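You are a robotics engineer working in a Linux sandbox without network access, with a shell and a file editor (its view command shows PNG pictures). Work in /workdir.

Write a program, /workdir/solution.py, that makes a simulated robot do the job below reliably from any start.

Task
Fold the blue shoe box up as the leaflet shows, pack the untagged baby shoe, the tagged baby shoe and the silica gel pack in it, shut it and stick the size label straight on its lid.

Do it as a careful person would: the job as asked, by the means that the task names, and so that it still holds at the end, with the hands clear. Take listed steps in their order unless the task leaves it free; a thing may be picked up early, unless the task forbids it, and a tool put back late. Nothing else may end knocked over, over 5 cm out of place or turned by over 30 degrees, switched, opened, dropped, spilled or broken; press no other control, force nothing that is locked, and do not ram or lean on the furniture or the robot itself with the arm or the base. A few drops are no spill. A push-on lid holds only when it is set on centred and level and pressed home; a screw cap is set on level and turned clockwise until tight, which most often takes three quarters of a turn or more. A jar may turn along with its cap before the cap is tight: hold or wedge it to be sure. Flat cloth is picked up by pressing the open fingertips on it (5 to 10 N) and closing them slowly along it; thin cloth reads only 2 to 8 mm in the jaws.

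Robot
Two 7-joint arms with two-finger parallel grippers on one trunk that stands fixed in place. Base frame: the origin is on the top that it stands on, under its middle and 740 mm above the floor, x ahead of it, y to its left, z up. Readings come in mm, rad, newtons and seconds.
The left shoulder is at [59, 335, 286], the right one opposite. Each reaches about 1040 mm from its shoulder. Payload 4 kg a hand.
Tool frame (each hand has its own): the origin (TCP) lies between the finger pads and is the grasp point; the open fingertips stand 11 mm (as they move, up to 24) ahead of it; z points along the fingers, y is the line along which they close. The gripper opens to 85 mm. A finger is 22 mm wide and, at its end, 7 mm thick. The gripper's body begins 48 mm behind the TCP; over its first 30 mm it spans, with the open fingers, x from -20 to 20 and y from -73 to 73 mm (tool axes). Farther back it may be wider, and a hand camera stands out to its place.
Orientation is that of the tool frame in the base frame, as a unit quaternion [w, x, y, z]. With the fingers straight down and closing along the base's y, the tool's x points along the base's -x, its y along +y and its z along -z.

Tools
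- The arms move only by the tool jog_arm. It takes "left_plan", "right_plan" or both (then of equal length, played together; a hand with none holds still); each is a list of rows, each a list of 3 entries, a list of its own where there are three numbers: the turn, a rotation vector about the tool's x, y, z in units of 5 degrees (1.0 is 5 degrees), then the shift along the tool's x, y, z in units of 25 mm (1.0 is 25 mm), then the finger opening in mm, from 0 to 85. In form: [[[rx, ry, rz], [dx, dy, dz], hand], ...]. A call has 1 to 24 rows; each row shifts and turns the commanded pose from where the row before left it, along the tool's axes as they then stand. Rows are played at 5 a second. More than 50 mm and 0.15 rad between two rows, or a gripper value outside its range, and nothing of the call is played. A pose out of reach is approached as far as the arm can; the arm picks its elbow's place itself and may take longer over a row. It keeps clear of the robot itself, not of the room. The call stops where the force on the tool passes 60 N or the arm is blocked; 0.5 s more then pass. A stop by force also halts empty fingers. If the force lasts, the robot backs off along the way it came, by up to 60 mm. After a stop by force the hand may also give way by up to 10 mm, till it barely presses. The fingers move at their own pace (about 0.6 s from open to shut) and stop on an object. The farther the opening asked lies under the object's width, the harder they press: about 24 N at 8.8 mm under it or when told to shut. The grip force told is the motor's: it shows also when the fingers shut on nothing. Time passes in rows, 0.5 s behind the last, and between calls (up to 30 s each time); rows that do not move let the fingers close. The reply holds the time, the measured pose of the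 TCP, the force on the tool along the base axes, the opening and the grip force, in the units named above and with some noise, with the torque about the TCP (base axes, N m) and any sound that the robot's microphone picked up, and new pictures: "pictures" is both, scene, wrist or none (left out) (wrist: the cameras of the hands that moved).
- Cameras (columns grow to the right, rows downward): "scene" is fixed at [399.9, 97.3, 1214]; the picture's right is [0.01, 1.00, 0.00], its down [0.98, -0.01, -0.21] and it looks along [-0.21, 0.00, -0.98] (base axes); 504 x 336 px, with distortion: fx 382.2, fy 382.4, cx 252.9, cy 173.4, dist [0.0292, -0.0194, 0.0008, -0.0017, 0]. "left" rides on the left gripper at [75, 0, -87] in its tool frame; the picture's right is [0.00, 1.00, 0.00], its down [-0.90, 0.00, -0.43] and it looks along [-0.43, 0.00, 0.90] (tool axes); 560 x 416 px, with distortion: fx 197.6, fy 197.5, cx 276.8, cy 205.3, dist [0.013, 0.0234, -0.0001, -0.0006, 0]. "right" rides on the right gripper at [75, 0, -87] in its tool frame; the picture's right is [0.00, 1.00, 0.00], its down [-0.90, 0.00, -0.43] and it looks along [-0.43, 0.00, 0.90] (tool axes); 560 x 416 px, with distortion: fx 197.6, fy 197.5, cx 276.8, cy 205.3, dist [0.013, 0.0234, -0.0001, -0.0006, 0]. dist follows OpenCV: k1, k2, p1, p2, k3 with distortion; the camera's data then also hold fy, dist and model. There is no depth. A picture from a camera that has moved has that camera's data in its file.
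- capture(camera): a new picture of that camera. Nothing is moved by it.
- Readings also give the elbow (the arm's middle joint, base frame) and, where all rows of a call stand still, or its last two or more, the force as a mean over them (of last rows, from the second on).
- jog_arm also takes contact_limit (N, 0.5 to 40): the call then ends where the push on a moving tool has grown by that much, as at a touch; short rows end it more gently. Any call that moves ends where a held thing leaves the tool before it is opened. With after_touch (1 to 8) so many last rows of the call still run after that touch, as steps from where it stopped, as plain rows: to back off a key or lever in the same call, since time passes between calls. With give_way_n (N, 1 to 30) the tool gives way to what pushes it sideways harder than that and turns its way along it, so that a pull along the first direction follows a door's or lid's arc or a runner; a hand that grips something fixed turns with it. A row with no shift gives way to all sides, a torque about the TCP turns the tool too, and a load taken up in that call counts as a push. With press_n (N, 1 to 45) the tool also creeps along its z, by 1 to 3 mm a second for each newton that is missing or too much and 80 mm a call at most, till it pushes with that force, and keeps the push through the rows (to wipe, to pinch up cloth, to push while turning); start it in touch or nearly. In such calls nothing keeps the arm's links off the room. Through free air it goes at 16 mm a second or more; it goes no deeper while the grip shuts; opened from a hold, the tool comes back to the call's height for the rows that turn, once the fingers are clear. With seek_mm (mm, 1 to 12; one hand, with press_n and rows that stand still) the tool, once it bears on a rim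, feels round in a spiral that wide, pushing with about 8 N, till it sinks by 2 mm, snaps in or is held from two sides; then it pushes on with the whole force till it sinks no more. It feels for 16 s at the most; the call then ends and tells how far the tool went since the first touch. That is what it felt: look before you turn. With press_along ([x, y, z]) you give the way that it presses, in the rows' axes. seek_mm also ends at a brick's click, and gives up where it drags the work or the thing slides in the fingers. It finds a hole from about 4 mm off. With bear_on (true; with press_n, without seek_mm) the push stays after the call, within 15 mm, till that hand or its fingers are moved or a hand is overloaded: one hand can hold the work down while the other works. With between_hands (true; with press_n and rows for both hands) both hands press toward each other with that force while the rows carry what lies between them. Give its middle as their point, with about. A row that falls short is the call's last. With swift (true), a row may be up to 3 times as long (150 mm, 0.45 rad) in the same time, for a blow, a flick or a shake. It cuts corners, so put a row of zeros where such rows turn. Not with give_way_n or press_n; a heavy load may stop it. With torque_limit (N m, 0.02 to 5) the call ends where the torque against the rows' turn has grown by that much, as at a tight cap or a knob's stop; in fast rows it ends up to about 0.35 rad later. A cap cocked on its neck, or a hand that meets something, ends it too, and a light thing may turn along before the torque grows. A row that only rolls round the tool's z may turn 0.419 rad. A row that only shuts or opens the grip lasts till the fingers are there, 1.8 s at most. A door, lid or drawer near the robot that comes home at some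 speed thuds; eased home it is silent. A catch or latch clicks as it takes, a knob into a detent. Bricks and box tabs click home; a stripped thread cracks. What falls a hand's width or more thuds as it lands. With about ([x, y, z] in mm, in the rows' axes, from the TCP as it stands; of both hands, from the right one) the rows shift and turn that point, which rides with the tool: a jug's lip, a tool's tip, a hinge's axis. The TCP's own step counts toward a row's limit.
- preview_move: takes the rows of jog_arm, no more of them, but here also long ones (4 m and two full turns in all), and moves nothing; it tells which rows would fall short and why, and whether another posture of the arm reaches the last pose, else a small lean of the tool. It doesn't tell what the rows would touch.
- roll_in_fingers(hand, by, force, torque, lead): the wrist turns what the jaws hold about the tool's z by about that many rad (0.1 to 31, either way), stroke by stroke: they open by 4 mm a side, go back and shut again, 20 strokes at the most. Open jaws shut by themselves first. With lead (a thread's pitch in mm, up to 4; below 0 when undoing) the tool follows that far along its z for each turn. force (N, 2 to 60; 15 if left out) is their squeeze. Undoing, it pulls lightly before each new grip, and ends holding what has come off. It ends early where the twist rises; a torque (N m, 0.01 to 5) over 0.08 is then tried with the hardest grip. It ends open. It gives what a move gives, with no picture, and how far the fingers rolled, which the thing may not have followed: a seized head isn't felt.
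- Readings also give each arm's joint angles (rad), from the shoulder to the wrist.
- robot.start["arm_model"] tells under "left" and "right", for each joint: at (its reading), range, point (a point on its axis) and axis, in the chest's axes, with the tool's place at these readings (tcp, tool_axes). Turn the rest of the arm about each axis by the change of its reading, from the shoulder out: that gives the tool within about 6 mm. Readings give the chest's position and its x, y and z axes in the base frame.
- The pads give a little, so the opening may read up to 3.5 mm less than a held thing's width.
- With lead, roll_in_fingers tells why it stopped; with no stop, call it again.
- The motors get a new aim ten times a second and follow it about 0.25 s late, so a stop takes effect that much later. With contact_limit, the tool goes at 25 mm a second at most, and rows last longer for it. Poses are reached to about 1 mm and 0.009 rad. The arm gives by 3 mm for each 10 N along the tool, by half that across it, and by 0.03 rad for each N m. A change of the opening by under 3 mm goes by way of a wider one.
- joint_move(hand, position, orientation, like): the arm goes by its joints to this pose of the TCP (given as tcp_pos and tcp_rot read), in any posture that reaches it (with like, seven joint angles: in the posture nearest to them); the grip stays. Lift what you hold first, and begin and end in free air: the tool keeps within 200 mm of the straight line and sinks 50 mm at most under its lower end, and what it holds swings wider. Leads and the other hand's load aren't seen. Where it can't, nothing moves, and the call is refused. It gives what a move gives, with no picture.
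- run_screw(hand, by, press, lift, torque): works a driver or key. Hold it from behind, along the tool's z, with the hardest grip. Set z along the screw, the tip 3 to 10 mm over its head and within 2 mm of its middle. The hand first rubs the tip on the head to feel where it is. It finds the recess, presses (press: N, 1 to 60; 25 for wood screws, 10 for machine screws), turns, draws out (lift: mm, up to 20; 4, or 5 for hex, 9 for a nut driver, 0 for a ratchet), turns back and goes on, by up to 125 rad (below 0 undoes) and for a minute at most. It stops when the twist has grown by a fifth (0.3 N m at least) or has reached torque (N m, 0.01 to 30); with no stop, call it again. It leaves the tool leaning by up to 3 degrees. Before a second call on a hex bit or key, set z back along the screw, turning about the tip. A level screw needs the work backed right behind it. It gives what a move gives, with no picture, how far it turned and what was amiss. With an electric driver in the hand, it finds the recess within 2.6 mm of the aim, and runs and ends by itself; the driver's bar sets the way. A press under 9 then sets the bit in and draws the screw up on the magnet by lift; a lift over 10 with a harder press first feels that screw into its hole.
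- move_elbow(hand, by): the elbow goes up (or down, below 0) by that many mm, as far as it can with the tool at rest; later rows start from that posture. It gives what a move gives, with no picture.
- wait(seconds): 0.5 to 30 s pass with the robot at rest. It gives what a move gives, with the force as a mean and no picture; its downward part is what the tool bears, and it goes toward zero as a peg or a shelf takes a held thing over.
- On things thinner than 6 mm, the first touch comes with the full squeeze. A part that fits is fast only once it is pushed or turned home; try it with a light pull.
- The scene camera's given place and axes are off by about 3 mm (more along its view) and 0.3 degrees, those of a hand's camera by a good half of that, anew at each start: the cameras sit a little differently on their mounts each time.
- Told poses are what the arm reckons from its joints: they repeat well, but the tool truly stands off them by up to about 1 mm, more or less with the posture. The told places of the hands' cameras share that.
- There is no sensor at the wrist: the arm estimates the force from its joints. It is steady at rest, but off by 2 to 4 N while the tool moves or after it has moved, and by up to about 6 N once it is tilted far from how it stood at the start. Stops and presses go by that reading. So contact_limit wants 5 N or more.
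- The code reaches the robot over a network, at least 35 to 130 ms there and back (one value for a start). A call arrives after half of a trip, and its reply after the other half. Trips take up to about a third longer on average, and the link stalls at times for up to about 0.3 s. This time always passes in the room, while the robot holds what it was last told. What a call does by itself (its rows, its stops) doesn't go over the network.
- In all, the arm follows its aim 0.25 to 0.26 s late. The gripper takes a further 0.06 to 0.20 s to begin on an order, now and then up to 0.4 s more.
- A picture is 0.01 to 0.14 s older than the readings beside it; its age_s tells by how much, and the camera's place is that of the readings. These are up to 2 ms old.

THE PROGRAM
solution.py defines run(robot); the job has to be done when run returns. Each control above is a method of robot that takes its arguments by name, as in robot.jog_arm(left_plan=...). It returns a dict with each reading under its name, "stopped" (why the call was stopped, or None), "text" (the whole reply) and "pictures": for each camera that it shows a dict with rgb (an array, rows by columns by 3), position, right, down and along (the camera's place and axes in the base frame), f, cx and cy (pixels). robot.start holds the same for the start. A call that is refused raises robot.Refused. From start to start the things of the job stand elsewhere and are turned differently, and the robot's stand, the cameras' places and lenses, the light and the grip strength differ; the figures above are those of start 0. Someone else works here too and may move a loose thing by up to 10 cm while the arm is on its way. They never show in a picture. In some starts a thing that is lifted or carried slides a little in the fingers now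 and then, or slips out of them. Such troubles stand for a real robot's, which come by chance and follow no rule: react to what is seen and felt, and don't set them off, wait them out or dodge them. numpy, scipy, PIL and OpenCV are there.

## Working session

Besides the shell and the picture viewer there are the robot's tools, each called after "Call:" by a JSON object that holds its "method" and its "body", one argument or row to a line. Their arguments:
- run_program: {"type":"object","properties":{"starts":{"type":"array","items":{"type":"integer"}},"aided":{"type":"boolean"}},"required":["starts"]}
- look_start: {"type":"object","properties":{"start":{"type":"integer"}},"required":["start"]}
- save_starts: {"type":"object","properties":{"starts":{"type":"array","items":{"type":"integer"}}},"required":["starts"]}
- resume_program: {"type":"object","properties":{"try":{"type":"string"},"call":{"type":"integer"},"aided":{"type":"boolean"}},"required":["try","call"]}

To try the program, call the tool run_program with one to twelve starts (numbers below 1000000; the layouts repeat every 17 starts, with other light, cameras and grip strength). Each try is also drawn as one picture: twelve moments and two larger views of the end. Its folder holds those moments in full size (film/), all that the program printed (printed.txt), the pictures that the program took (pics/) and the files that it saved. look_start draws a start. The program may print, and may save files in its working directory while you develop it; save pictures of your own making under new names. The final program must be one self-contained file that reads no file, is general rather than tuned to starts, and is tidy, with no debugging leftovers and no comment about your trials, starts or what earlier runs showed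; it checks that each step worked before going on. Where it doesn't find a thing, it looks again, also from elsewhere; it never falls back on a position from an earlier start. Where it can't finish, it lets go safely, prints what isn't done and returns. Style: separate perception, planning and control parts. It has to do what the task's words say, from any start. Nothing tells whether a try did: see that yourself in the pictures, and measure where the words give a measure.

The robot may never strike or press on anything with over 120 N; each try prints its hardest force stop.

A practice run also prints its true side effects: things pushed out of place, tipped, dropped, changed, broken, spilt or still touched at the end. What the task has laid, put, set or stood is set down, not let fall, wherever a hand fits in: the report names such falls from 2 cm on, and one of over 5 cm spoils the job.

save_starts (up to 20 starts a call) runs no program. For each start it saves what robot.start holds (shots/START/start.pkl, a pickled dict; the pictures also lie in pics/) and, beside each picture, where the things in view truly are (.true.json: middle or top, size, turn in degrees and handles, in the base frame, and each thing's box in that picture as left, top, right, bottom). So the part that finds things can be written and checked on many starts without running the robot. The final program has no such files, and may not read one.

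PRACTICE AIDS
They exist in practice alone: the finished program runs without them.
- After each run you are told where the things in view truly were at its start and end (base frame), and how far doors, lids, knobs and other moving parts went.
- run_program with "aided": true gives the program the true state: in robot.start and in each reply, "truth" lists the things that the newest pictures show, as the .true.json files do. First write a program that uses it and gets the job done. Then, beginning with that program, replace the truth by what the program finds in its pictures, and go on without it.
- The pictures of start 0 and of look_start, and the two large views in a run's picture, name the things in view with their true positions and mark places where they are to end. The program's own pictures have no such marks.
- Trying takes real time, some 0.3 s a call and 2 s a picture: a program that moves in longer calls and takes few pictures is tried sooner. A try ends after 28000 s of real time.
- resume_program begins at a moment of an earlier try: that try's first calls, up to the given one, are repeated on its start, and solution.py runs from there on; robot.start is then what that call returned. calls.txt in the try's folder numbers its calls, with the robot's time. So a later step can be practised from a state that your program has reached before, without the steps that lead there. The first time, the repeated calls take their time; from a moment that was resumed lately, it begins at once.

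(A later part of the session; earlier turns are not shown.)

```bash
cd /workdir; ls; wc -l p/*; cat p/a_geometry* p/b1_views*
```

```text
build.py
dev
ed.py
geo.py
lay.py
mk.py
mock.py
mounts.pkl
mtest.py
p
pics
ptest.py
rp.py
runs
shots
show.sh
solution.py
src
start0
t1.py
t2.py
t3.py
tables.pkl
tools.py
top.py
v
   304 p/a_geometry.py
   295 p/b1_views.py
   150 p/b2_things.py
   140 p/c1_room.py
   257 p/c2_scripts.py
   130 p/c3_places.py
   211 p/c4_handling.py
   113 p/d1_arms.py
   178 p/d2_cell.py
    49 p/d3_crew.py
   358 p/e_job.py
  2185 total
"""Fold the shoe box, pack two baby shoes and a silica gel pack in it, shut it and label it.

Parts: geometry and models, perception, planning, control, and the job itself.
Lengths are in mm, angles in degrees, forces in N.

The box's frame has its origin in the middle of the floor panel; u runs along the box, v toward the
lid. A side of the box is +1 or -1, the sign of u.
"""
import copy
import itertools
import math
import re
from typing import NamedTuple

import cv2
import numpy as np
from scipy import ndimage
from scipy.spatial import ConvexHull
from scipy.spatial.transform import Rotation

# ======================================================================================
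# Geometry and models
# ======================================================================================

HANDS = ('left', 'right')
SHOULDER = {'left': np.array([59., 335., 286.]), 'right': np.array([59., -335., 286.])}
UPPER_ARM, FOREARM, WRIST_TO_TCP = 420.8, 314.4, 309.5
STAND_RODS = [(np.array(one, float), np.array(two, float), radius) for one, two, radius in (
    ((60, 330, 0), (60, 330, 300), 48), ((60, -330, 0), (60, -330, 300), 48),
    ((0, 0, 0), (0, 0, 40), 50), ((0, 0, 100), (-125, 0, 600), 25))]
FRONT, BACK = -90, 90                      # azimuths in the box's frame


class Trouble(Exception):
    """A step did not work."""


class OutOfReach(Trouble):
    """An arm fell well short of a pose."""


class Slipped(Trouble):
    """A carried thing has left the fingers."""


def vec(*values):
    return np.array(values, float)


def sin(angle):
    return math.sin(math.radians(angle))


def cos(angle):
    return math.cos(math.radians(angle))


def wrap(angle):
    return (angle + 180) % 360 - 180


def norm(vectors):
    return np.linalg.norm(vectors, axis=-1)


def other(hand):
    return 'left' if hand == 'right' else 'right'


def outward(side):
    """The azimuth that points away from the box on this side."""
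    return 90 - 90 * side


def spin(angle):
    return np.array([[cos(angle), -sin(angle), 0], [sin(angle), cos(angle), 0], [0, 0, 1]])


def lean(azimuth, angle):
    """The turn that tips the top of an upright thing toward the azimuth."""
    tip_over = np.array([[cos(angle), 0, sin(angle)], [0, 1, 0], [-sin(angle), 0, cos(angle)]])
    return spin(azimuth) @ tip_over @ spin(-azimuth)


def down(camera):
    """The tool's orientation with the fingers straight down and its camera toward this azimuth."""
    return spin(camera + 180) @ np.diag([-1., 1., -1.])


def fingertip(width):
    """How far the fingertips stand ahead of the TCP at this opening."""
    return 11.2 + 0.963 * (math.sqrt(56.7 ** 2 - (width / 2 - 5.5) ** 2) - 43)


class Way(NamedTuple):
    """A waypoint: pose of the TCP and opening, reached in at least `rows` rows of at most `step` mm."""
    p: np.ndarray
    R: np.ndarray
    width: float
    step: float = 45
    rows: int = 1

    def opened(self, width, rows=3):
        return Way(self.p, self.R, width, self.step, rows)

    def drawn_back(self, distance, step=45):
        return Way(self.p - self.R[:, 2] * distance, self.R, self.width, step)

    def shifted(self, shift, step=45):
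        return Way(self.p + np.asarray(shift, float), self.R, self.width, step)

    def paced(self, step):
        return self._replace(step=step)


def stacked(ways):
    return np.array([way.p for way in ways]), np.array([way.R for way in ways])


def tcp_at(point, R, width, **pace):
    return Way(vec(*point), R, width, **pace)


def tips_at(point, R, width, finger=0, **pace):
    """Put the point between the fingertips, or on the pad of one finger (+1, -1: the tool's y)."""
    return Way(vec(*point) - R @ vec(0, finger * width / 2, fingertip(width)), R, width, **pace)


class Frame(NamedTuple):
    """Where a thing stands on the table."""
    x: float
    y: float
    yaw: float

    @property
    def origin(self):
        return vec(self.x, self.y, 0)

    def place(self, points):
        return np.asarray(points, float) @ spin(self.yaw).T + self.origin

    def local(self, points):
        return (np.asarray(points, float) - self.origin) @ spin(self.yaw)

    def way(self, way):
        return way._replace(p=self.place(way.p), R=spin(self.yaw) @ way.R)

    def frame(self, inner):
        return Frame(*self.place(inner.origin)[:2], wrap(self.yaw + inner.yaw))

    def inverse(self):
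        return Frame(*self.local(np.zeros(3))[:2], -self.yaw)

    def toward(self, goal, share):
        return Frame(self.x + (goal.x - self.x) * share, self.y + (goal.y - self.y) * share,
                     self.yaw + wrap(goal.yaw - self.yaw) * share)

    def distance(self, goal):
        """About how far the ends of the box move between the two."""
        return math.hypot(goal.x - self.x, goal.y - self.y) + 2.5 * abs(wrap(goal.yaw - self.yaw))


BASE = Frame(0, 0, 0)


def _box_panels():
    """name: (parent, a point on its crease, direction away from the crease, outline when flat)."""
    def band(near, far, half):
        return [(half, near), (half, far), (-half, far), (-half, near)]

    panels = {
        'floor': (None, None, None, band(-66.5, 66.5, 108)),
        'front': ('floor', (0, -66.5), FRONT, band(-66.5, -141.5, 105)),
        'back': ('floor', (0, 66.5), BACK, band(66.5, 142, 105)),
        'lid': ('back', (0, 142), BACK, band(142, 271, 97)),
        'flap': ('lid', (0, 271), BACK, band(271, 340.3, 93)),
    }
    ear = [(105, 69), (168, 69), (168, 123), (143, 137.5), (105, 139.5)]
    for side in (1, -1):
        for name, parent, crease, outline in (
                ('front ear', 'front', 105, [(u, -v) for u, v in ear]),
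                ('back ear', 'back', 105, ear),
                ('wing', 'lid', 97, [(97, 143), (130, 156), (146, 173), (164, 199), (164, 242), (97, 266)]),
                ('outer', 'floor', 108, [(108, -68), (183, -68), (183, 68), (108, 68)]),
                ('top', ('outer', side), 183, [(183, -65), (190, -65), (190, 65), (183, 65)]),
                ('inner', ('top', side), 190, [(190, -63.5), (264, -61), (264, 61), (190, 63.5)])):
            panels[name, side] = (parent, (crease * side, 0), outward(side), [(u * side, v) for u, v in outline])
    return panels


PANELS = _box_panels()
CARD = 3.


def panel_poses(folds):
    """Turn and shift of each panel from its flat place, for these crease angles."""
    poses = {'floor': (np.eye(3), np.zeros(3))}
    for name, (parent, crease, azimuth, _) in PANELS.items():
        if parent is not None:
            turn, crease = lean(azimuth, -folds.get(name, 0)), vec(*crease, CARD / 2)
            R, shift = poses[parent]
            poses[name] = (R @ turn, R @ (crease - turn @ crease) + shift)
    return poses


def panel_outlines(folds, level=CARD / 2):
    """The outline of each panel in the box's frame, at this level within the card."""
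    return {name: np.array([(u, v, level) for u, v in PANELS[name][3]]) @ R.T + shift
            for name, (R, shift) in panel_poses(folds).items()}


def side_folded(side):
    return {(name, side): 90 for name in ('front ear', 'back ear', 'outer', 'top', 'inner')}


WALLS_UP = {'front': 86, 'back': 85}
OPEN_BOX = {'front': 88, 'back': 85, **side_folded(1), **side_folded(-1)}
SHUT_BOX = {**OPEN_BOX, 'front': 89, 'back': 88, 'lid': 93, 'flap': 87, ('wing', 1): 89, ('wing', -1): 89}

UNTAGGED, TAGGED, GEL, LABEL = 'untagged shoe', 'tagged shoe', 'silica gel pack', 'size label'
SHOE_SIZE, GEL_SIZE, FEEDER_SIZE = (54, 135, 62), (40, 30, 25), (120, 118, 75)
LABEL_SIZE, LABEL_HEIGHT = (102, 92), 75
FEEDER_BEHIND = 37                          # the feeder's middle lies this far behind the label's


def thing_blocks(name):
    """Middle and size of the blocks that a thing fills, in its own frame."""
    if name == LABEL:
        return [((0, FEEDER_BEHIND, FEEDER_SIZE[2] / 2), FEEDER_SIZE), ((0, 0, LABEL_HEIGHT), (*LABEL_SIZE, 4))]
    size = GEL_SIZE if name == GEL else SHOE_SIZE
    return [((0, 0, size[2] / 2), size)]


def hand_spheres(width):
    """Middles (tool frame) and radii of spheres that cover a hand and its wrist."""
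    half, tip = width / 2, fingertip(width)
    spheres = [(0, 0, -72, 28), (0, 0, -112, 42), (0, 0, -155, 47), (0, 0, -205, 47), (0, 0, -255, 47),
               (0, 0, -WRIST_TO_TCP, 55), (82, 0, -97, 27), (-40, 0, -102, 24)]
    for s in (1, -1):
        spheres += [(0, s * (half + 3), tip - 10, 11), (0, s * (half + 5), tip - 28, 12),
                    (0, s * (half + 16), tip - 48, 17), (0, s * (44 + half / 4), -62, 20), (58, s * 22, -155, 29)]
    spheres = np.array(spheres, float)
    return spheres[:, :3], spheres[:, 3]


def hand_cloud(ways):
    """The spheres of a hand at all these waypoints."""
    middles, radii = [], []
    for way in ways:
        middle, radius = hand_spheres(way.width)
        middles.append(middle @ way.R.T + way.p)
        radii.append(radius)
    return np.vstack(middles), np.concatenate(radii)


def wrist_and_forearm(hand, p, R):
    """The wrist as seen from the shoulder, and the way the forearm points with the elbow up. Works on stacks of poses."""
    wrist = p - WRIST_TO_TCP * R[..., 2] - SHOULDER[hand]
    distance = norm(wrist)[..., None]
    along = wrist / distance
    cone = np.arccos(np.clip((FOREARM ** 2 + distance ** 2 - UPPER_ARM ** 2) / (2 * FOREARM * distance), -1, 1))
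    up = vec(0, 0, 1) - along * along[..., 2:]
    return wrist, along * np.cos(cone) - up / norm(up)[..., None] * np.sin(cone)


def arm_cloud(hand, ways):
    """The spheres of a hand and its forearm at all these waypoints."""
    (middles, radii), (wrist, forearm) = hand_cloud(ways), wrist_and_forearm(hand, *stacked(ways))
    more = np.vstack([SHOULDER[hand] + wrist - forearm * back for back in (75, 150, 225, 300)])
    return np.vstack([middles, more]), np.append(radii, np.full(len(more), 48))


def arm_posture(hand, p, R):
    """Wrist distance from the shoulder, least bend of the wrist, and roll of the last joint.

    The roll is 0 where the camera faces the way the forearm points.
    """
    wrist, forearm = wrist_and_forearm(hand, p, R)
    distance = norm(wrist)
    to_hand, to_forearm = (np.arccos(np.clip((wrist * axis).sum(-1) / distance, -1, 1)) for axis in (R[..., 2], forearm))
    roll = np.arctan2((forearm * R[..., 1]).sum(-1), (forearm * R[..., 0]).sum(-1))
    return distance, np.degrees(to_hand - to_forearm), np.degrees(roll)


def reach_margin(hand, p, R):
    """Roughly how many mm the poses lie inside what the arm reaches."""
    distance, bend, _ = arm_posture(hand, p, R)
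    return np.minimum(np.minimum(distance - 255, 712 - distance), 4 * (110 - bend))


def straight(start, goal):
    """Waypoints, one to a row, on the straight way between two."""
    turn = Rotation.from_matrix(start.R.T @ goal.R).as_rotvec()
    rows = max(goal.rows, math.ceil(norm(goal.p - start.p) / goal.step), math.ceil(norm(turn) / 0.14))
    return [Way(start.p + (goal.p - start.p) * share, start.R @ Rotation.from_rotvec(turn * share).as_matrix(),
                goal.width) for share in np.arange(1, rows + 1) / rows]


def in_rows(start, ways):
    rows = []
    for way in ways:
        rows += straight(rows[-1] if rows else start, way)
    return rows


# ======================================================================================
# Perception: pictures and model fitting
# ======================================================================================

CARD_WARMTH = -0.35                         # log(red / blue) of the card where white reads 0
NEAR = 15                                   # nothing nearer to a camera than this is drawn


def brick(x, y, z):
    """The corners of the block between these three pairs of limits."""
    return vec(*itertools.product(x, y, z))


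def capsule(one, two, radius):
    ball = vec(*(corner for corner in itertools.product((-1, 0, 1), repeat=3) if any(corner)))
    ball *= radius / norm(ball)[:, None]
    return np.vstack([one + ball, two + ball])


def hand_shape(way):
    """Convex pieces that cover a gripper."""
    half, tip = way.width / 2, fingertip(way.width)
    pieces = [brick((-38, 38), (-38, 38), (-130, -72)), brick((-18, 18), (-30, 30), (-75, -54))]
    for s in (1, -1):
        pieces += [brick((-12.5, 12.5), (s * (half - 1), s * (half + 9)), (tip - 42, tip + 1)),
                   np.vstack([brick((-15, 15), (s * half, s * (half + 16)), (tip - 32, tip - 32)),
                              brick((-20, 20), (s * (half - 3), s * (half + 28)), (tip - 52, tip - 60)),
                              brick((-20, 20), (s * 4, s * 46), (-78, -78))])]
    return [piece @ way.R.T + way.p for piece in pieces]


def robot_shape(arms, camera):
    """Convex pieces that cover the robot as it stands, for this camera."""
    pieces = [capsule(*rod) for rod in STAND_RODS]
    pieces += [capsule(vec(0, 0, 0), vec(0, 0, 100), 45), brick((-100, 62), (-25, 25), (90, 108))]
    for hand in HANDS:
        way, elbow = arms.measured(hand, np.clip(arms.width(hand), 0, 85)), vec(*arms.reading[hand + '_elbow'])
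        wrist = way.drawn_back(WRIST_TO_TCP).p
        pieces += hand_shape(way) + [capsule(wrist, elbow, 68), capsule(elbow, SHOULDER[hand], 72)]
        if hand != camera:
            pieces += [capsule(way.drawn_back(135).p, wrist, 56)]
            pieces += [block @ way.R.T + way.p for block in (brick((-64, 112), (-26, 26), (-128, -72)),
                                                             brick((20, 88), (-52, 52), (-185, -125)))]
    return pieces


class View:
    """An undistorted picture, its colour classes, and the pixels that the robot does not cover."""

    def __init__(self, camera, picture, cast, mounts, cover):
        self.camera, self.mounts = camera, mounts
        self.position = vec(*picture['position'])
        self.axes = vec(picture['right'], picture['down'], picture['along'])
        self.focal, self.centre = vec(picture['f'], picture['fy']), vec(picture['cx'], picture['cy'])
        lens = np.array([[self.focal[0], 0, self.centre[0]], [0, self.focal[1], self.centre[1]], [0, 0, 1]])
        rgb = cv2.undistort(np.float32(picture['rgb']) + 4, lens, vec(*picture['dist']))
        self.size = rgb.shape[:2]
        self.open = ndimage.binary_erosion(rgb.min(2) > 3.9, iterations=2) & ~self.paint(cover)
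        red, green, blue = np.log(np.maximum(cv2.GaussianBlur(rgb, (0, 0), 0.7), 4)).transpose(2, 0, 1)
        self.warmth, self.light, self.plain = red - blue, (red + green + blue) / 3, green - (red + blue) / 2 < 0.12
        self.colour = self.classes(cast)

    def classes(self, cast):
        """For each colour a picture that is positive inside its class and negative outside."""
        warmth = self.warmth - cast
        wood = (warmth > 0.34) & (warmth < 0.74) & (self.light > 3.4) & self.plain
        table = wood & self.open
        table_warmth, table_light = np.median([warmth[table], self.light[table]], 1) if table.sum() > 500 else (0.5, 4.6)
        light = self.light - table_light
        pale = np.minimum(table_warmth - 0.2 - warmth, warmth + 0.2) / 0.15
        orange, dark = (warmth - table_warmth - 0.22) / 0.3, np.minimum((-0.4 - light) / 0.6, (0.65 - warmth) / 0.2)
        shoe = np.max([orange + 0.2, np.minimum(pale, (warmth + 0.12) / 0.15), (-1.1 - light) / 0.5], 0)
        return {'wood': np.float32(wood) - 0.5, 'orange': orange, 'dark': dark,
                'card': np.minimum((-0.17 - warmth) / 0.25, np.where(self.plain, 2 * (light + 0.8), -0.5)),
                'shoe': ndimage.grey_closing(shoe, 5), 'pale': ndimage.grey_closing(pale, 5),
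                'white': np.minimum(np.minimum(0.25 - warmth, warmth + 0.2) / 0.15, (light - 0.05) / 0.3),
                'grey': np.minimum(np.minimum(0.2 - warmth, warmth + 0.25) / 0.15, (0.05 - light) / 0.3)}

    def without(self, pieces):
        """The same view with these pieces covered too."""
        view = copy.copy(self)
        view.open = self.open & ~self.paint(pieces)
        return view

    def local(self, points, mount=None):
        """Points in the camera's frame; a mount is a small shift (mm) and turn (degrees) of the camera."""
        mount = self.mounts.get(self.camera, np.zeros(6)) if mount is None else mount
        points = (points - self.position) @ self.axes.T - mount[:3]
        return points + np.cross(points, np.radians(mount[3:]))

    def pixels(self, local):
        return np.where(local[..., 2:] >= NEAR - 1, local[..., :2] / np.maximum(local[..., 2:], 1), 1e3) \
            * self.focal + self.centre

    def project(self, points, mount=None):
        return self.pixels(self.local(points, mount))

    def paint(self, pieces):
        """The pixels that these convex pieces cover."""
        image = np.zeros(self.size, np.uint8)
        ends = np.cumsum([len(piece) for piece in pieces])
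        for local in np.split(self.local(np.vstack(pieces)), ends[:-1]) if pieces else ():
            if local[:, 2].min() < NEAR:
                ahead, behind = local[local[:, 2] > NEAR], local[local[:, 2] <= NEAR][:, None]
                cuts = ahead + (behind - ahead) * (NEAR - ahead[:, 2:]) / (behind - ahead)[..., 2:]
                local = np.vstack([ahead, cuts.reshape(-1, 3)])
            if len(local):
                cv2.fillConvexPoly(image, cv2.convexHull(np.int32(self.pixels(local) * 8)), 1, shift=3)
        return image > 0

    def sample(self, image, pixels):
        return ndimage.map_coordinates(np.float32(image), [pixels[..., 1], pixels[..., 0]], order=1)

    def sees(self, pixels):
        return self.sample(self.open, pixels) > 0.99

    def agreement(self, pieces, colour):
        """The number of pixels of this colour that the pieces cover, less those of other colours."""
        return np.clip(self.colour[colour][self.paint(pieces) & self.open] * 4, -1, 1).sum()

    def share(self, points, colour):
        """Which share of these points has the colour, or None if they are hidden."""
        pixels = self.project(points)
        seen = self.sees(pixels)
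        return (self.sample(self.colour[colour], pixels[seen]) > 0).mean() if seen.mean() > 0.6 else None

    def outline(self, pieces, colour, reach):
        """Probe the outline of the pieces for the colour's edge, up to `reach` pixels to either side.

        Each probe lies between two corners. Returns their numbers, the share of the way between them,
        the outline's normal, the pixel of the edge, and whether an edge was found.
        """
        probes, first = [np.zeros((0, 5))], 0
        for piece in pieces:
            local = self.local(piece)
            if local[:, 2].min() > NEAR:
                corners = self.pixels(local)
                hull = cv2.convexHull(np.float32(corners), returnPoints=False)[:, 0]
                for a, b in zip(hull, np.roll(hull, -1)):
                    along = corners[b] - corners[a]
                    count = min(80, round(norm(along) / 3))
                    probes += [[first + a, first + b, (i + 0.5) / count, along[1] / norm(along),
                                -along[0] / norm(along)] for i in range(count)]
            first += len(piece)
        probes = np.vstack(probes)
        a, b, share, normal = probes[:, 0].astype(int), probes[:, 1].astype(int), probes[:, 2:3], probes[:, 3:]
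        corners = np.vstack(pieces)
        middle = self.project(corners[a] * (1 - share) + corners[b] * share)
        keep = (self.sample(self.paint(pieces), middle + 2.5 * normal) < 0.01) \
            & self.sees(middle - 3 * normal) & self.sees(middle + 3 * normal)
        a, b, share, normal, middle = a[keep], b[keep], share[keep], normal[keep], middle[keep]

        steps = np.arange(-reach - 2, reach + 2.1, 0.5)
        profile = self.sample(np.clip(self.colour[colour], -1.5, 1.5), middle[:, None] + normal[:, None] * steps[:, None])
        inside, outside, offsets = profile[:, :-8], profile[:, 8:], steps[4:-4]
        drop = np.where((inside > 0) & (outside < 0), inside - outside, 0) / (1 + (offsets / reach) ** 2)
        best = drop.argmax(1)
        window = best[:, None] + np.arange(9)
        slope = np.maximum(-np.diff(np.take_along_axis(profile, window, 1)), 1e-6) ** 2
        offset = (slope * (steps[window[:, 1:]] - 0.25)).sum(1) / slope.sum(1)
        return a, b, share, normal, middle + normal * offset[:, None], drop.max(1) > 0.2


class Eyes:
    """Takes pictures, and keeps what has been learnt of each camera: its colour cast and how it is mounted."""

    def __init__(self, arms):
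        self.arms, self.casts, self.mounts = arms, {}, {}

    def view(self, camera, picture=None):
        picture = picture or self.arms.picture(camera)
        return View(camera, picture, self.casts.get(camera, 0), self.mounts, robot_shape(self.arms, camera))

    def views(self, cameras):
        return [self.view(camera) for camera in cameras]

    def balance(self, views):
        """Take each camera's colour cast from the commonest blue in its views, which is the card's."""
        for camera in {view.camera for view in views}:
            blues = np.concatenate([view.warmth[view.open & view.plain & (view.warmth < -0.15) & (view.light > 4.7)]
                                    for view in views if view.camera == camera])
            if len(blues) > 1000:
                counts, warmths = np.histogram(blues, np.arange(-0.7, -0.14, 0.01))
                self.casts[camera] = warmths[ndimage.gaussian_filter1d(counts * 1., 1.5).argmax()] + 0.005 - CARD_WARMTH
        for view in views:
            view.colour = view.classes(self.casts.get(view.camera, 0))


class Model(NamedTuple):
    """How a thing looks: `parts(details)` lists (colour, convex pieces) in the thing's own frame."""
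    parts: object
    details: dict = {}                      # name: (expected value, spread)

    def placed(self, frame, details=None):
        details = details or {name: value for name, (value, _) in self.details.items()}
        turn, origin = spin(frame.yaw).T, frame.origin
        return [(colour, [piece @ turn + origin for piece in pieces]) for colour, pieces in self.parts(details)]


class Fit(NamedTuple):
    frame: Frame
    details: dict
    quality: float                          # the share of the visible outline that lies on an edge
    support: int                            # the number of probes that do


def align(views, model, seeds, step):
    """A few frames near the seeds at which the model covers most pixels of its colours, the best first."""
    parts = model.placed(BASE)

    def score(frame):
        turn = spin(frame.yaw).T
        return sum(view.agreement([piece @ turn + frame.origin for piece in pieces], colour)
                   for colour, pieces in parts for view in views)

    radius = max(norm(piece[:, :2]).max() for piece in parts[0][1])
    best = [(score(seed), seed) for seed in seeds]
    for size, kept in zip(step / 2 ** np.arange(3), (4, 3, 3)):
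        moves = np.vstack([np.eye(3), -np.eye(3)]) * (size, size, math.degrees(1.5 * size / radius))
        ranked, best = sorted(best, reverse=True), []
        for entry in ranked:
            if len(best) < kept and all(abs(wrap(entry[1].yaw - frame.yaw)) > 20 or norm(entry[1].origin - frame.origin) > 4 * step
                                        for _, frame in best):
                best.append(entry)
        for i in range(len(best)):
            for _ in range(8):
                top = max((score(frame), frame) for frame in (Frame(*(best[i][1] + move)) for move in moves))
                if top[0] <= best[i][0]:
                    break
                best[i] = top
    return [frame for _, frame in sorted(best, reverse=True)]


def fit(views, model, frame, calibrate=(), slack=30):
    """Move the model until its outlines lie on the pictures' edges; also corrects the named cameras' mounts."""
    names, mounts = list(model.details), views[0].mounts
    unknowns = [*zip(frame, (slack, slack, slack / 2)), *model.details.values(),
                *[(0, spread) for spread in (1.5, 1.5, 1.5, 0.17, 0.17, 0.17)] * len(calibrate),
                (0, 0.4)]                   # last: how far blur moves all edges outward, in pixels
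    expected, spread = vec(*unknowns).T
    state = expected.copy()

    def unpack(state):
        details = dict(zip(names, state[3:]))
        return model.placed(Frame(*state[:3]), details), dict(zip(calibrate, state[3 + len(names):-1].reshape(-1, 6)))

    def misses(state, probes):
        parts, trial = unpack(state)
        corners = [np.vstack(pieces) for _, pieces in parts]
        return state[-1] + np.concatenate([
            ((view.project(corners[i][a] * (1 - share) + corners[i][b] * share, trial.get(view.camera)) - edge)
             * normal).sum(1) for view, i, (a, b, share, normal, edge, _) in probes])

    for reach, tolerance in ((8, 3), (5, 2), (3, 1.2), (3, 1.2)):
        probes = [(view, i, view.outline(pieces, colour, reach))
                  for i, (colour, pieces) in enumerate(unpack(state)[0]) for view in views]
        found = np.concatenate([probe[5] for _, _, probe in probes])
        miss = misses(state, probes)
        slopes = np.column_stack([misses(state + nudge, probes) - miss for nudge in np.eye(len(state)) * 0.01]) / 0.01
        change = np.zeros(len(state))
        for _ in range(5):
            weight = found / (1 + ((miss + slopes @ change) / tolerance) ** 2) / 1.5 ** 2
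            change = np.linalg.solve((slopes.T * weight) @ slopes + np.diag(spread ** -2.),
                                     (expected - state) / spread ** 2 - slopes.T @ (weight * miss))
        state += change
        mounts.update(unpack(state)[1])
    good = found & (np.abs(miss + slopes @ change) < 1.6)
    return Fit(Frame(state[0], state[1], wrap(state[2])), dict(zip(names, state[3:])),
               good.sum() / max(len(good), 1), good.sum())


CELL = 6
GRID_X, GRID_Y = np.arange(-300, 1000, CELL), np.arange(-1000, 1000, CELL)


def from_above(views, colour, height):
    """For each cell of a level plane: in how many views it is seen, and in how many it has the colour."""
    points = np.stack(np.broadcast_arrays(GRID_X[:, None], GRID_Y, float(height)), -1)
    seen, coloured = np.zeros((2, *points.shape[:2]))
    for view in views:
        pixels = view.project(points)
        visible = view.sees(pixels)
        seen += visible
        coloured += visible & (view.sample(view.colour[colour], pixels) > 0)
    return seen, coloured


def patches(views, colour, height, areas, gap=1):
    """The middles of the colour's patches at this height whose area (mm2) lies between the two."""
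    seen, coloured = from_above(views, colour, height)
    labels, count = ndimage.label(ndimage.binary_fill_holes(ndimage.binary_closing(coloured > 0.45 * seen, np.ones((gap, gap)))))
    cells = [np.nonzero(labels == label) for label in np.nonzero(np.bincount(labels.ravel()) * CELL ** 2 > areas[0])[0][1:]]
    return [vec(GRID_X[i].mean(), GRID_Y[j].mean()) for i, j in sorted(cells, key=lambda cell: -len(cell[0]))
            if len(i) * CELL ** 2 < areas[1]]
```

```bash
cd /workdir; cat p/b2_things* p/c1_room*
```

```text
# ======================================================================================
# Perception: the things of the job
# ======================================================================================

def box_model(folds, loose=None):
    """The box with these crease angles; `loose` tells how far some of them may be off."""
    def parts(details):
        angles = {**folds, **details}
        under, over = panel_outlines(angles, 0), panel_outlines(angles, CARD)
        return [('card', [np.vstack([under[name], over[name]]) for name in PANELS])]

    return Model(parts, {name: (folds.get(name, 0), spread) for name, spread in (loose or {}).items()})


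def mirrored(*points):
    return vec(*((s * x, y, z) for x, y, z in points for s in (1, -1)))


SHOE_FRONT = mirrored((6, 67, 4), (15, 64, 5), (22, 57, 4), (27, 44, 3), (28, 26, 2), (25, 3, 4), (9, 56, 29), (21, 46, 25),
                      (24, 14, 39), (25, 0, 41), (14, 15, 49))
SHOE_BACK = mirrored((25, 9, 3), (23, -31, 2), (21, -49, 2), (10, -59, 4), (18, -3, 50), (20, -13, 48), (20, -38, 45),
                     (15, -49, 51), (8, -54, 54))
SHOE_OPENING = mirrored((7, -9, 56), (13, -15, 51), (14, -31, 44), (12, -43, 49), (6, -48, 54))
SHOE_LEATHER = mirrored((0, 55, 29), (10, 50, 30), (20, 35, 28), (22, 20, 32), (10, 4, 50), (20, 4, 42), (22, -20, 35))
SHOE_TAG = vec(*itertools.product(range(-10, 11, 5), range(14, 39, 6), (52,)))


def thing_model(name, level=0):
    """A shoe, the gel pack or the label on its feeder, standing at this level."""
    if name == GEL:
        parts = [('pale', [np.vstack([brick((-20, 20), (-12, 12), (2, 23)), brick((-17, 17), (-15, 15), (2, 23))])])]
    elif name == LABEL:
        parts = [('white', [brick((-51, 51), (-46, 46), (LABEL_HEIGHT,))]),
                 ('grey', [brick((-57, 57), (46, 95), (LABEL_HEIGHT,))])]
    else:
        parts = [('shoe', [SHOE_FRONT, SHOE_BACK]), ('dark', [SHOE_OPENING])]
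    return Model(lambda _: [(colour, [piece + (0, 0, level) for piece in pieces]) for colour, pieces in parts])


def lid_label_model(level):
    return Model(lambda _: [('white', [brick((-51, 51), (-46, 46), (level,))])])


def held_label_model(fingertips, slope, grip):
    """The label hanging at about this slope from the fingertips, which pinch it `grip` inside its edge."""
    def parts(details):
        flat = Frame(details['x'], details['y'], details['yaw']).place(brick((-51, 51), (-46, 46), (0,))) + (0, 46 - grip, 0)
        return [('white', [fingertips + flat @ lean(BACK, details['slope']).T])]

    return Model(parts, {'x': (0, 8), 'y': (0, 6), 'yaw': (0, 10), 'slope': (slope, 10)})


def mean_share(views, points, colour):
    """Which share of these points has the colour; one half where no view shows them."""
    shares = [share for share in (view.share(points, colour) for view in views) if share is not None]
    return np.mean(shares) if shares else 0.5


def locate(views, model, seeds, step):
    """The model's best fit near any of these frames."""
    return max((fit(views, model, frame, slack=12) for frame in align(views, model, seeds, step)),
               key=lambda found: found.quality * found.support)


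def turned_round(places, step, turn=360):
    return [Frame(x, y, yaw) for x, y in places for yaw in range(0, turn, step)]


def find_blank(views):
    fits = [locate(views, box_model({}), [seed.frame(Frame(0, -55, 0)) for seed in turned_round([middle], 15)], 24)
            for middle in patches(views, 'card', CARD, (25000, 200000), 3)[:2]]
    return max((found for found in fits if found.quality > 0.45), key=lambda found: found.support, default=None)


def score_thing(name, found, views):
    """How surely, from 0 to 1, a fit is this thing."""
    if name == GEL:
        ring = vec(*((36 * cos(angle), 32 * sin(angle), 0) for angle in range(0, 360, 15)))
        free = max(view.share(found.frame.place(ring), 'pale') is not None
                   and 1 - view.share(found.frame.place(ring), 'pale') for view in views)
        return found.quality * min(1, found.support / 25) * min(1, free / 0.6)
    outline = min(1, found.quality / 0.65) * min(1, found.support / 40)
    if name == LABEL:
        feeder_top = vec(*itertools.product(range(-45, 46, 15), (58, 70, 82), (LABEL_HEIGHT,)))
        return outline * min(1, mean_share(views, found.frame.place(feeder_top), 'grey') / 0.7)
    tag = mean_share(views, found.frame.place(SHOE_TAG), 'white')
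    leather = mean_share(views, found.frame.place(SHOE_LEATHER), 'orange')
    return outline * min(1, 0.2 + leather / 0.15) * np.interp(tag, (0.15, 0.65), (0.4, 1) if name == TAGGED else (1, 0.25))


def find_thing(name, views, hints=()):
    """Fits that may be this thing, with their scores, the likeliest first. Hints are frames worth trying."""
    if name == GEL:
        seeds, step = [turned_round([middle], 30, 180) for middle in patches(views, 'white', 20, (300, 4000), 2)[:8]], 6
    elif name == LABEL:
        seeds, step = [turned_round([middle], 15) for middle in patches(views, 'white', LABEL_HEIGHT, (2500, 16000))[:5]], 12
    else:
        shifts = list(itertools.product((-30, 0, 30), repeat=2))
        seeds, step = [turned_round(middle + vec(*shifts), 30) for middle in patches(views, 'orange', 30, (400, 24000), 3)[:4]], 10
    fits = [locate(views, thing_model(name), group, step) for group in seeds + [[hint] for hint in hints]]
    return sorted(((found, score_thing(name, found, views)) for found in fits), key=lambda entry: -entry[1] * entry[0].quality ** 0.1)


def likeliest_fold(views, frame, folds, crease, angles):
    """That one of the angles at which the crease makes the box look most like the views."""
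    def agreement(angle):
        pieces = box_model({**folds, crease: angle}).placed(frame)[0][1]
        return sum(view.agreement(pieces, 'card') for view in views) - 3 * abs(angle - folds.get(crease, 0))

    return max(angles, key=agreement)


def thing_shape(name, frame):
    """Convex pieces that cover a thing generously."""
    return [frame.place(brick(*zip(-vec(*size) / 2 - 10, vec(*size) / 2 + 10)) + middle) for middle, size in thing_blocks(name)]


class TableMap:
    """Where the table top is, and what stands on it besides the known things."""
    LAYERS = ((0, 40), (40, 90), (90, 150), (150, 210), (210, 285))

    def __init__(self, views, known):
        seen, card = from_above(views, 'card', 0)
        blank = card > 0.5 * seen
        views = [view.without(known) for view in views]
        seen, wood = from_above(views, 'wood', 0)
        bare = ndimage.binary_opening(wood > 0.5 * seen, np.ones((5, 5)))
        labels, _ = ndimage.label(ndimage.binary_dilation(bare | blank, iterations=10))
        sizes = np.bincount(labels[bare], minlength=1)
        i, j = np.nonzero(bare & (sizes[np.minimum(labels, len(sizes) - 1)] > 0.2 * sizes.max()))
        if len(i) < 100:
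            raise Trouble('the table was not seen')
        self.edges = ConvexHull(np.column_stack([GRID_X[i], GRID_Y[j]])).equations
        cells = np.stack(np.broadcast_arrays(GRID_X[:, None], GRID_Y), -1)
        solid = (seen > 0) & (self.inside(cells) > 15)
        self.gaps = []
        for low, _ in self.LAYERS:
            solid = ndimage.binary_opening(solid & (from_above(views, 'wood', low)[1] == 0), np.ones((7, 7)))
            self.gaps.append(ndimage.distance_transform_edt(~solid) * CELL if solid.any() else np.full(solid.shape, 1e3))

    def inside(self, points):
        """How far the points lie inside the table's edge."""
        return -(points[..., :2] @ self.edges[:, :2].T + self.edges[:, 2]).max(-1)

    def to_clutter(self, points):
        i, j = (np.clip(np.round((points[:, axis] - grid[0]) / CELL), 0, len(grid) - 1).astype(int)
                for axis, grid in enumerate((GRID_X, GRID_Y)))
        return np.min([np.hypot(gap[i, j], np.maximum(0, points[:, 2] - high))
                       for gap, (_, high) in zip(self.gaps, self.LAYERS)], 0)

# ======================================================================================
# Planning: free space and routes
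# ======================================================================================

class Solids:
    """Things to keep clear of."""

    def __init__(self, blocks=(), rods=(), clutter=None):
        self.blocks = list(blocks)          # (middle, axes, half sizes)
        self.rods = list(rods)              # (one end, other end, radius)
        self.clutter = clutter              # a TableMap, or None

    def __add__(self, more):
        return Solids(self.blocks + more.blocks, self.rods + more.rods, self.clutter or more.clutter)

    def distance(self, points):
        nearest = np.full(len(points), 1e3) if self.clutter is None else self.clutter.to_clutter(points)
        for middle, axes, half in self.blocks:
            beyond = np.abs((points - middle) @ axes) - half
            nearest = np.minimum(nearest, norm(np.maximum(beyond, 0)) + np.minimum(beyond.max(1), 0))
        for one, two, radius in self.rods:
            share = np.clip((points - one) @ (two - one) / max(1., (two - one) @ (two - one)), 0, 1)
            nearest = np.minimum(nearest, norm(points - one - share[:, None] * (two - one)) - radius)
        return nearest

    def clearance(self, middles, radii=0.):
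        return (self.distance(middles) - radii).min()


STAND = Solids([(vec(-19, 0, 99), np.eye(3), vec(81, 25, 9))], STAND_RODS)
TABLE_TOP = Solids([(vec(0, 0, -500), np.eye(3), vec(3000, 3000, 500))])


def thing_solids(name, frame):
    return Solids([(frame.place(middle), spin(frame.yaw), vec(*size) / 2) for middle, size in thing_blocks(name)])


def box_solids(frame, folds):
    blocks = []
    for name, (R, shift) in panel_poses(folds).items():
        low, high = np.min(PANELS[name][3], 0), np.max(PANELS[name][3], 0)
        blocks.append((frame.place(R @ vec(*(low + high) / 2, CARD / 2) + shift), spin(frame.yaw) @ R,
                       vec(*(high - low), CARD) / 2))
    return Solids(blocks)


def arm_solids(hand, way):
    return Solids(rods=[(middle, middle, radius) for middle, radius in zip(*arm_cloud(hand, [way]))])


def box_cloud(states):
    """Points on the box's outlines, for each of these sets of crease angles."""
    points = [outline + (np.roll(outline, -1, 0) - outline) * share for folds in states
              for outline in panel_outlines(folds).values() for share in np.arange(8) / 8]
    return thinned(np.vstack(points))[0]


def thinned(points, radii=None):
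    """Keep one point in each small cell."""
    radii = np.zeros(len(points)) if radii is None else radii
    _, keep = np.unique(np.round(np.column_stack([points / 12, radii / 6])), axis=0, return_index=True)
    return points[keep], radii[keep]


def tilt_and_yaw(R):
    """An orientation as a turn about a level axis after a turn about the vertical."""
    axis = np.cross([0, 0, 1], -R[:, 2])
    tilt = axis / max(norm(axis), 1e-9) * math.atan2(norm(axis), -R[2, 2])
    camera = Rotation.from_rotvec(-tilt).apply(R[:, 0])
    return tilt, math.degrees(math.atan2(camera[1], camera[0]))


def swing_round(hand, start, goal, bulge, long_way):
    """Rows that take the wrist round the shoulder from one waypoint to another, turning the hand."""
    (tilt0, yaw0), (tilt1, yaw1) = tilt_and_yaw(start.R), tilt_and_yaw(goal.R)
    turn = wrap(yaw1 - yaw0)
    turn -= math.copysign(360, turn) * long_way
    wrists = [way.p - WRIST_TO_TCP * way.R[:, 2] - SHOULDER[hand] for way in (start, goal)]
    radius = [norm(wrist[:2]) for wrist in wrists]
    heading = [math.degrees(math.atan2(wrist[1], wrist[0])) for wrist in wrists]

    def at(share):
        R = Rotation.from_rotvec(tilt0 + (tilt1 - tilt0) * share).as_matrix() @ down(yaw0 + turn * share)
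        out = np.interp(share, [0, 1], radius) + bulge * sin(180 * share)
        p = SHOULDER[hand] + spin(np.interp(share, [0, 1], heading))[:, 0] * out + WRIST_TO_TCP * R[:, 2]
        return Way(vec(p[0], p[1], start.p[2] + (goal.p[2] - start.p[2]) * share), R, goal.width)

    probe = [at(share) for share in np.linspace(0, 1, 17)]
    effort = np.cumsum([0] + [max(norm(b.p - a.p) / 42, Rotation.from_matrix(a.R.T @ b.R).magnitude() / 0.135, 1e-6)
                              for a, b in zip(probe, probe[1:])])
    shares = np.interp(np.linspace(0, effort[-1], math.ceil(effort[-1]) + 1), effort, np.linspace(0, 1, 17))
    return in_rows(start, [at(share).paced(49) for share in shares[1:]])


def route(hand, start, roll, goal, solids, load=None):
    """Cost and rows of the shortest of some ways from start to goal that is in reach and clear of the solids.

    `load` holds the middles (tool frame) and radii of spheres round a carried thing, which is kept low.
    """
    def clearance(ways):
        middles, radii = arm_cloud(hand, ways)
        if load is not None:
            middles = np.vstack([middles] + [load[0] @ way.R.T + way.p for way in ways])
            radii = np.concatenate([radii] + [load[1]] * len(ways))
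        return solids.clearance(middles, radii)

    def reach(ways):
        p, R = stacked(ways)
        rolls = np.unwrap(np.append(roll, arm_posture(hand, p, R)[2]), period=360)
        return reach_margin(hand, p, R).min(), np.abs(rolls[1:]).max()

    room = min(30, clearance([start]) - 3, clearance([goal]) - 3)
    slack = min(0, reach([start, goal])[0])
    best = (math.inf, None)
    for height, bulge in itertools.product((0, 160, 230, 300, 360), (0, 110, 220)):
        if 0 < height <= min(start.p[2], goal.p[2]):
            continue
        one, two = (way.shifted((0, 0, max(0, height - way.p[2]))) for way in (start, goal))
        for long_way in (False, True):
            path = in_rows(start, [one] * int(height > start.p[2])) + swing_round(hand, one, two, bulge, long_way)
            path += in_rows(two, [goal] * int(height > goal.p[2]))
            margin, most_roll = reach(path)
            cost = len(path) + 2 * max(0, slack - margin) + 2 * max(0, most_roll - 170)
            cost += 0 if load is None else max(0, height - 160) / 4
            if cost < best[0]:
                cost += 3 * max(0, room - clearance(path))
                best = min(best, (cost, path), key=lambda entry: entry[0])
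            if most_roll < 170:
                break
    return best


def gap_between(paths):
    """How near the two arms come while the hands follow their paths together."""
    gaps = []
    for row in range(max(map(len, paths.values()))):
        (one, one_radii), (two, two_radii) = (arm_cloud(hand, [path[min(row, len(path) - 1)]]) for hand, path in paths.items())
        gaps.append((norm(one[:, None] - two) - one_radii[:, None] - two_radii).min())
    return min(gaps)
```

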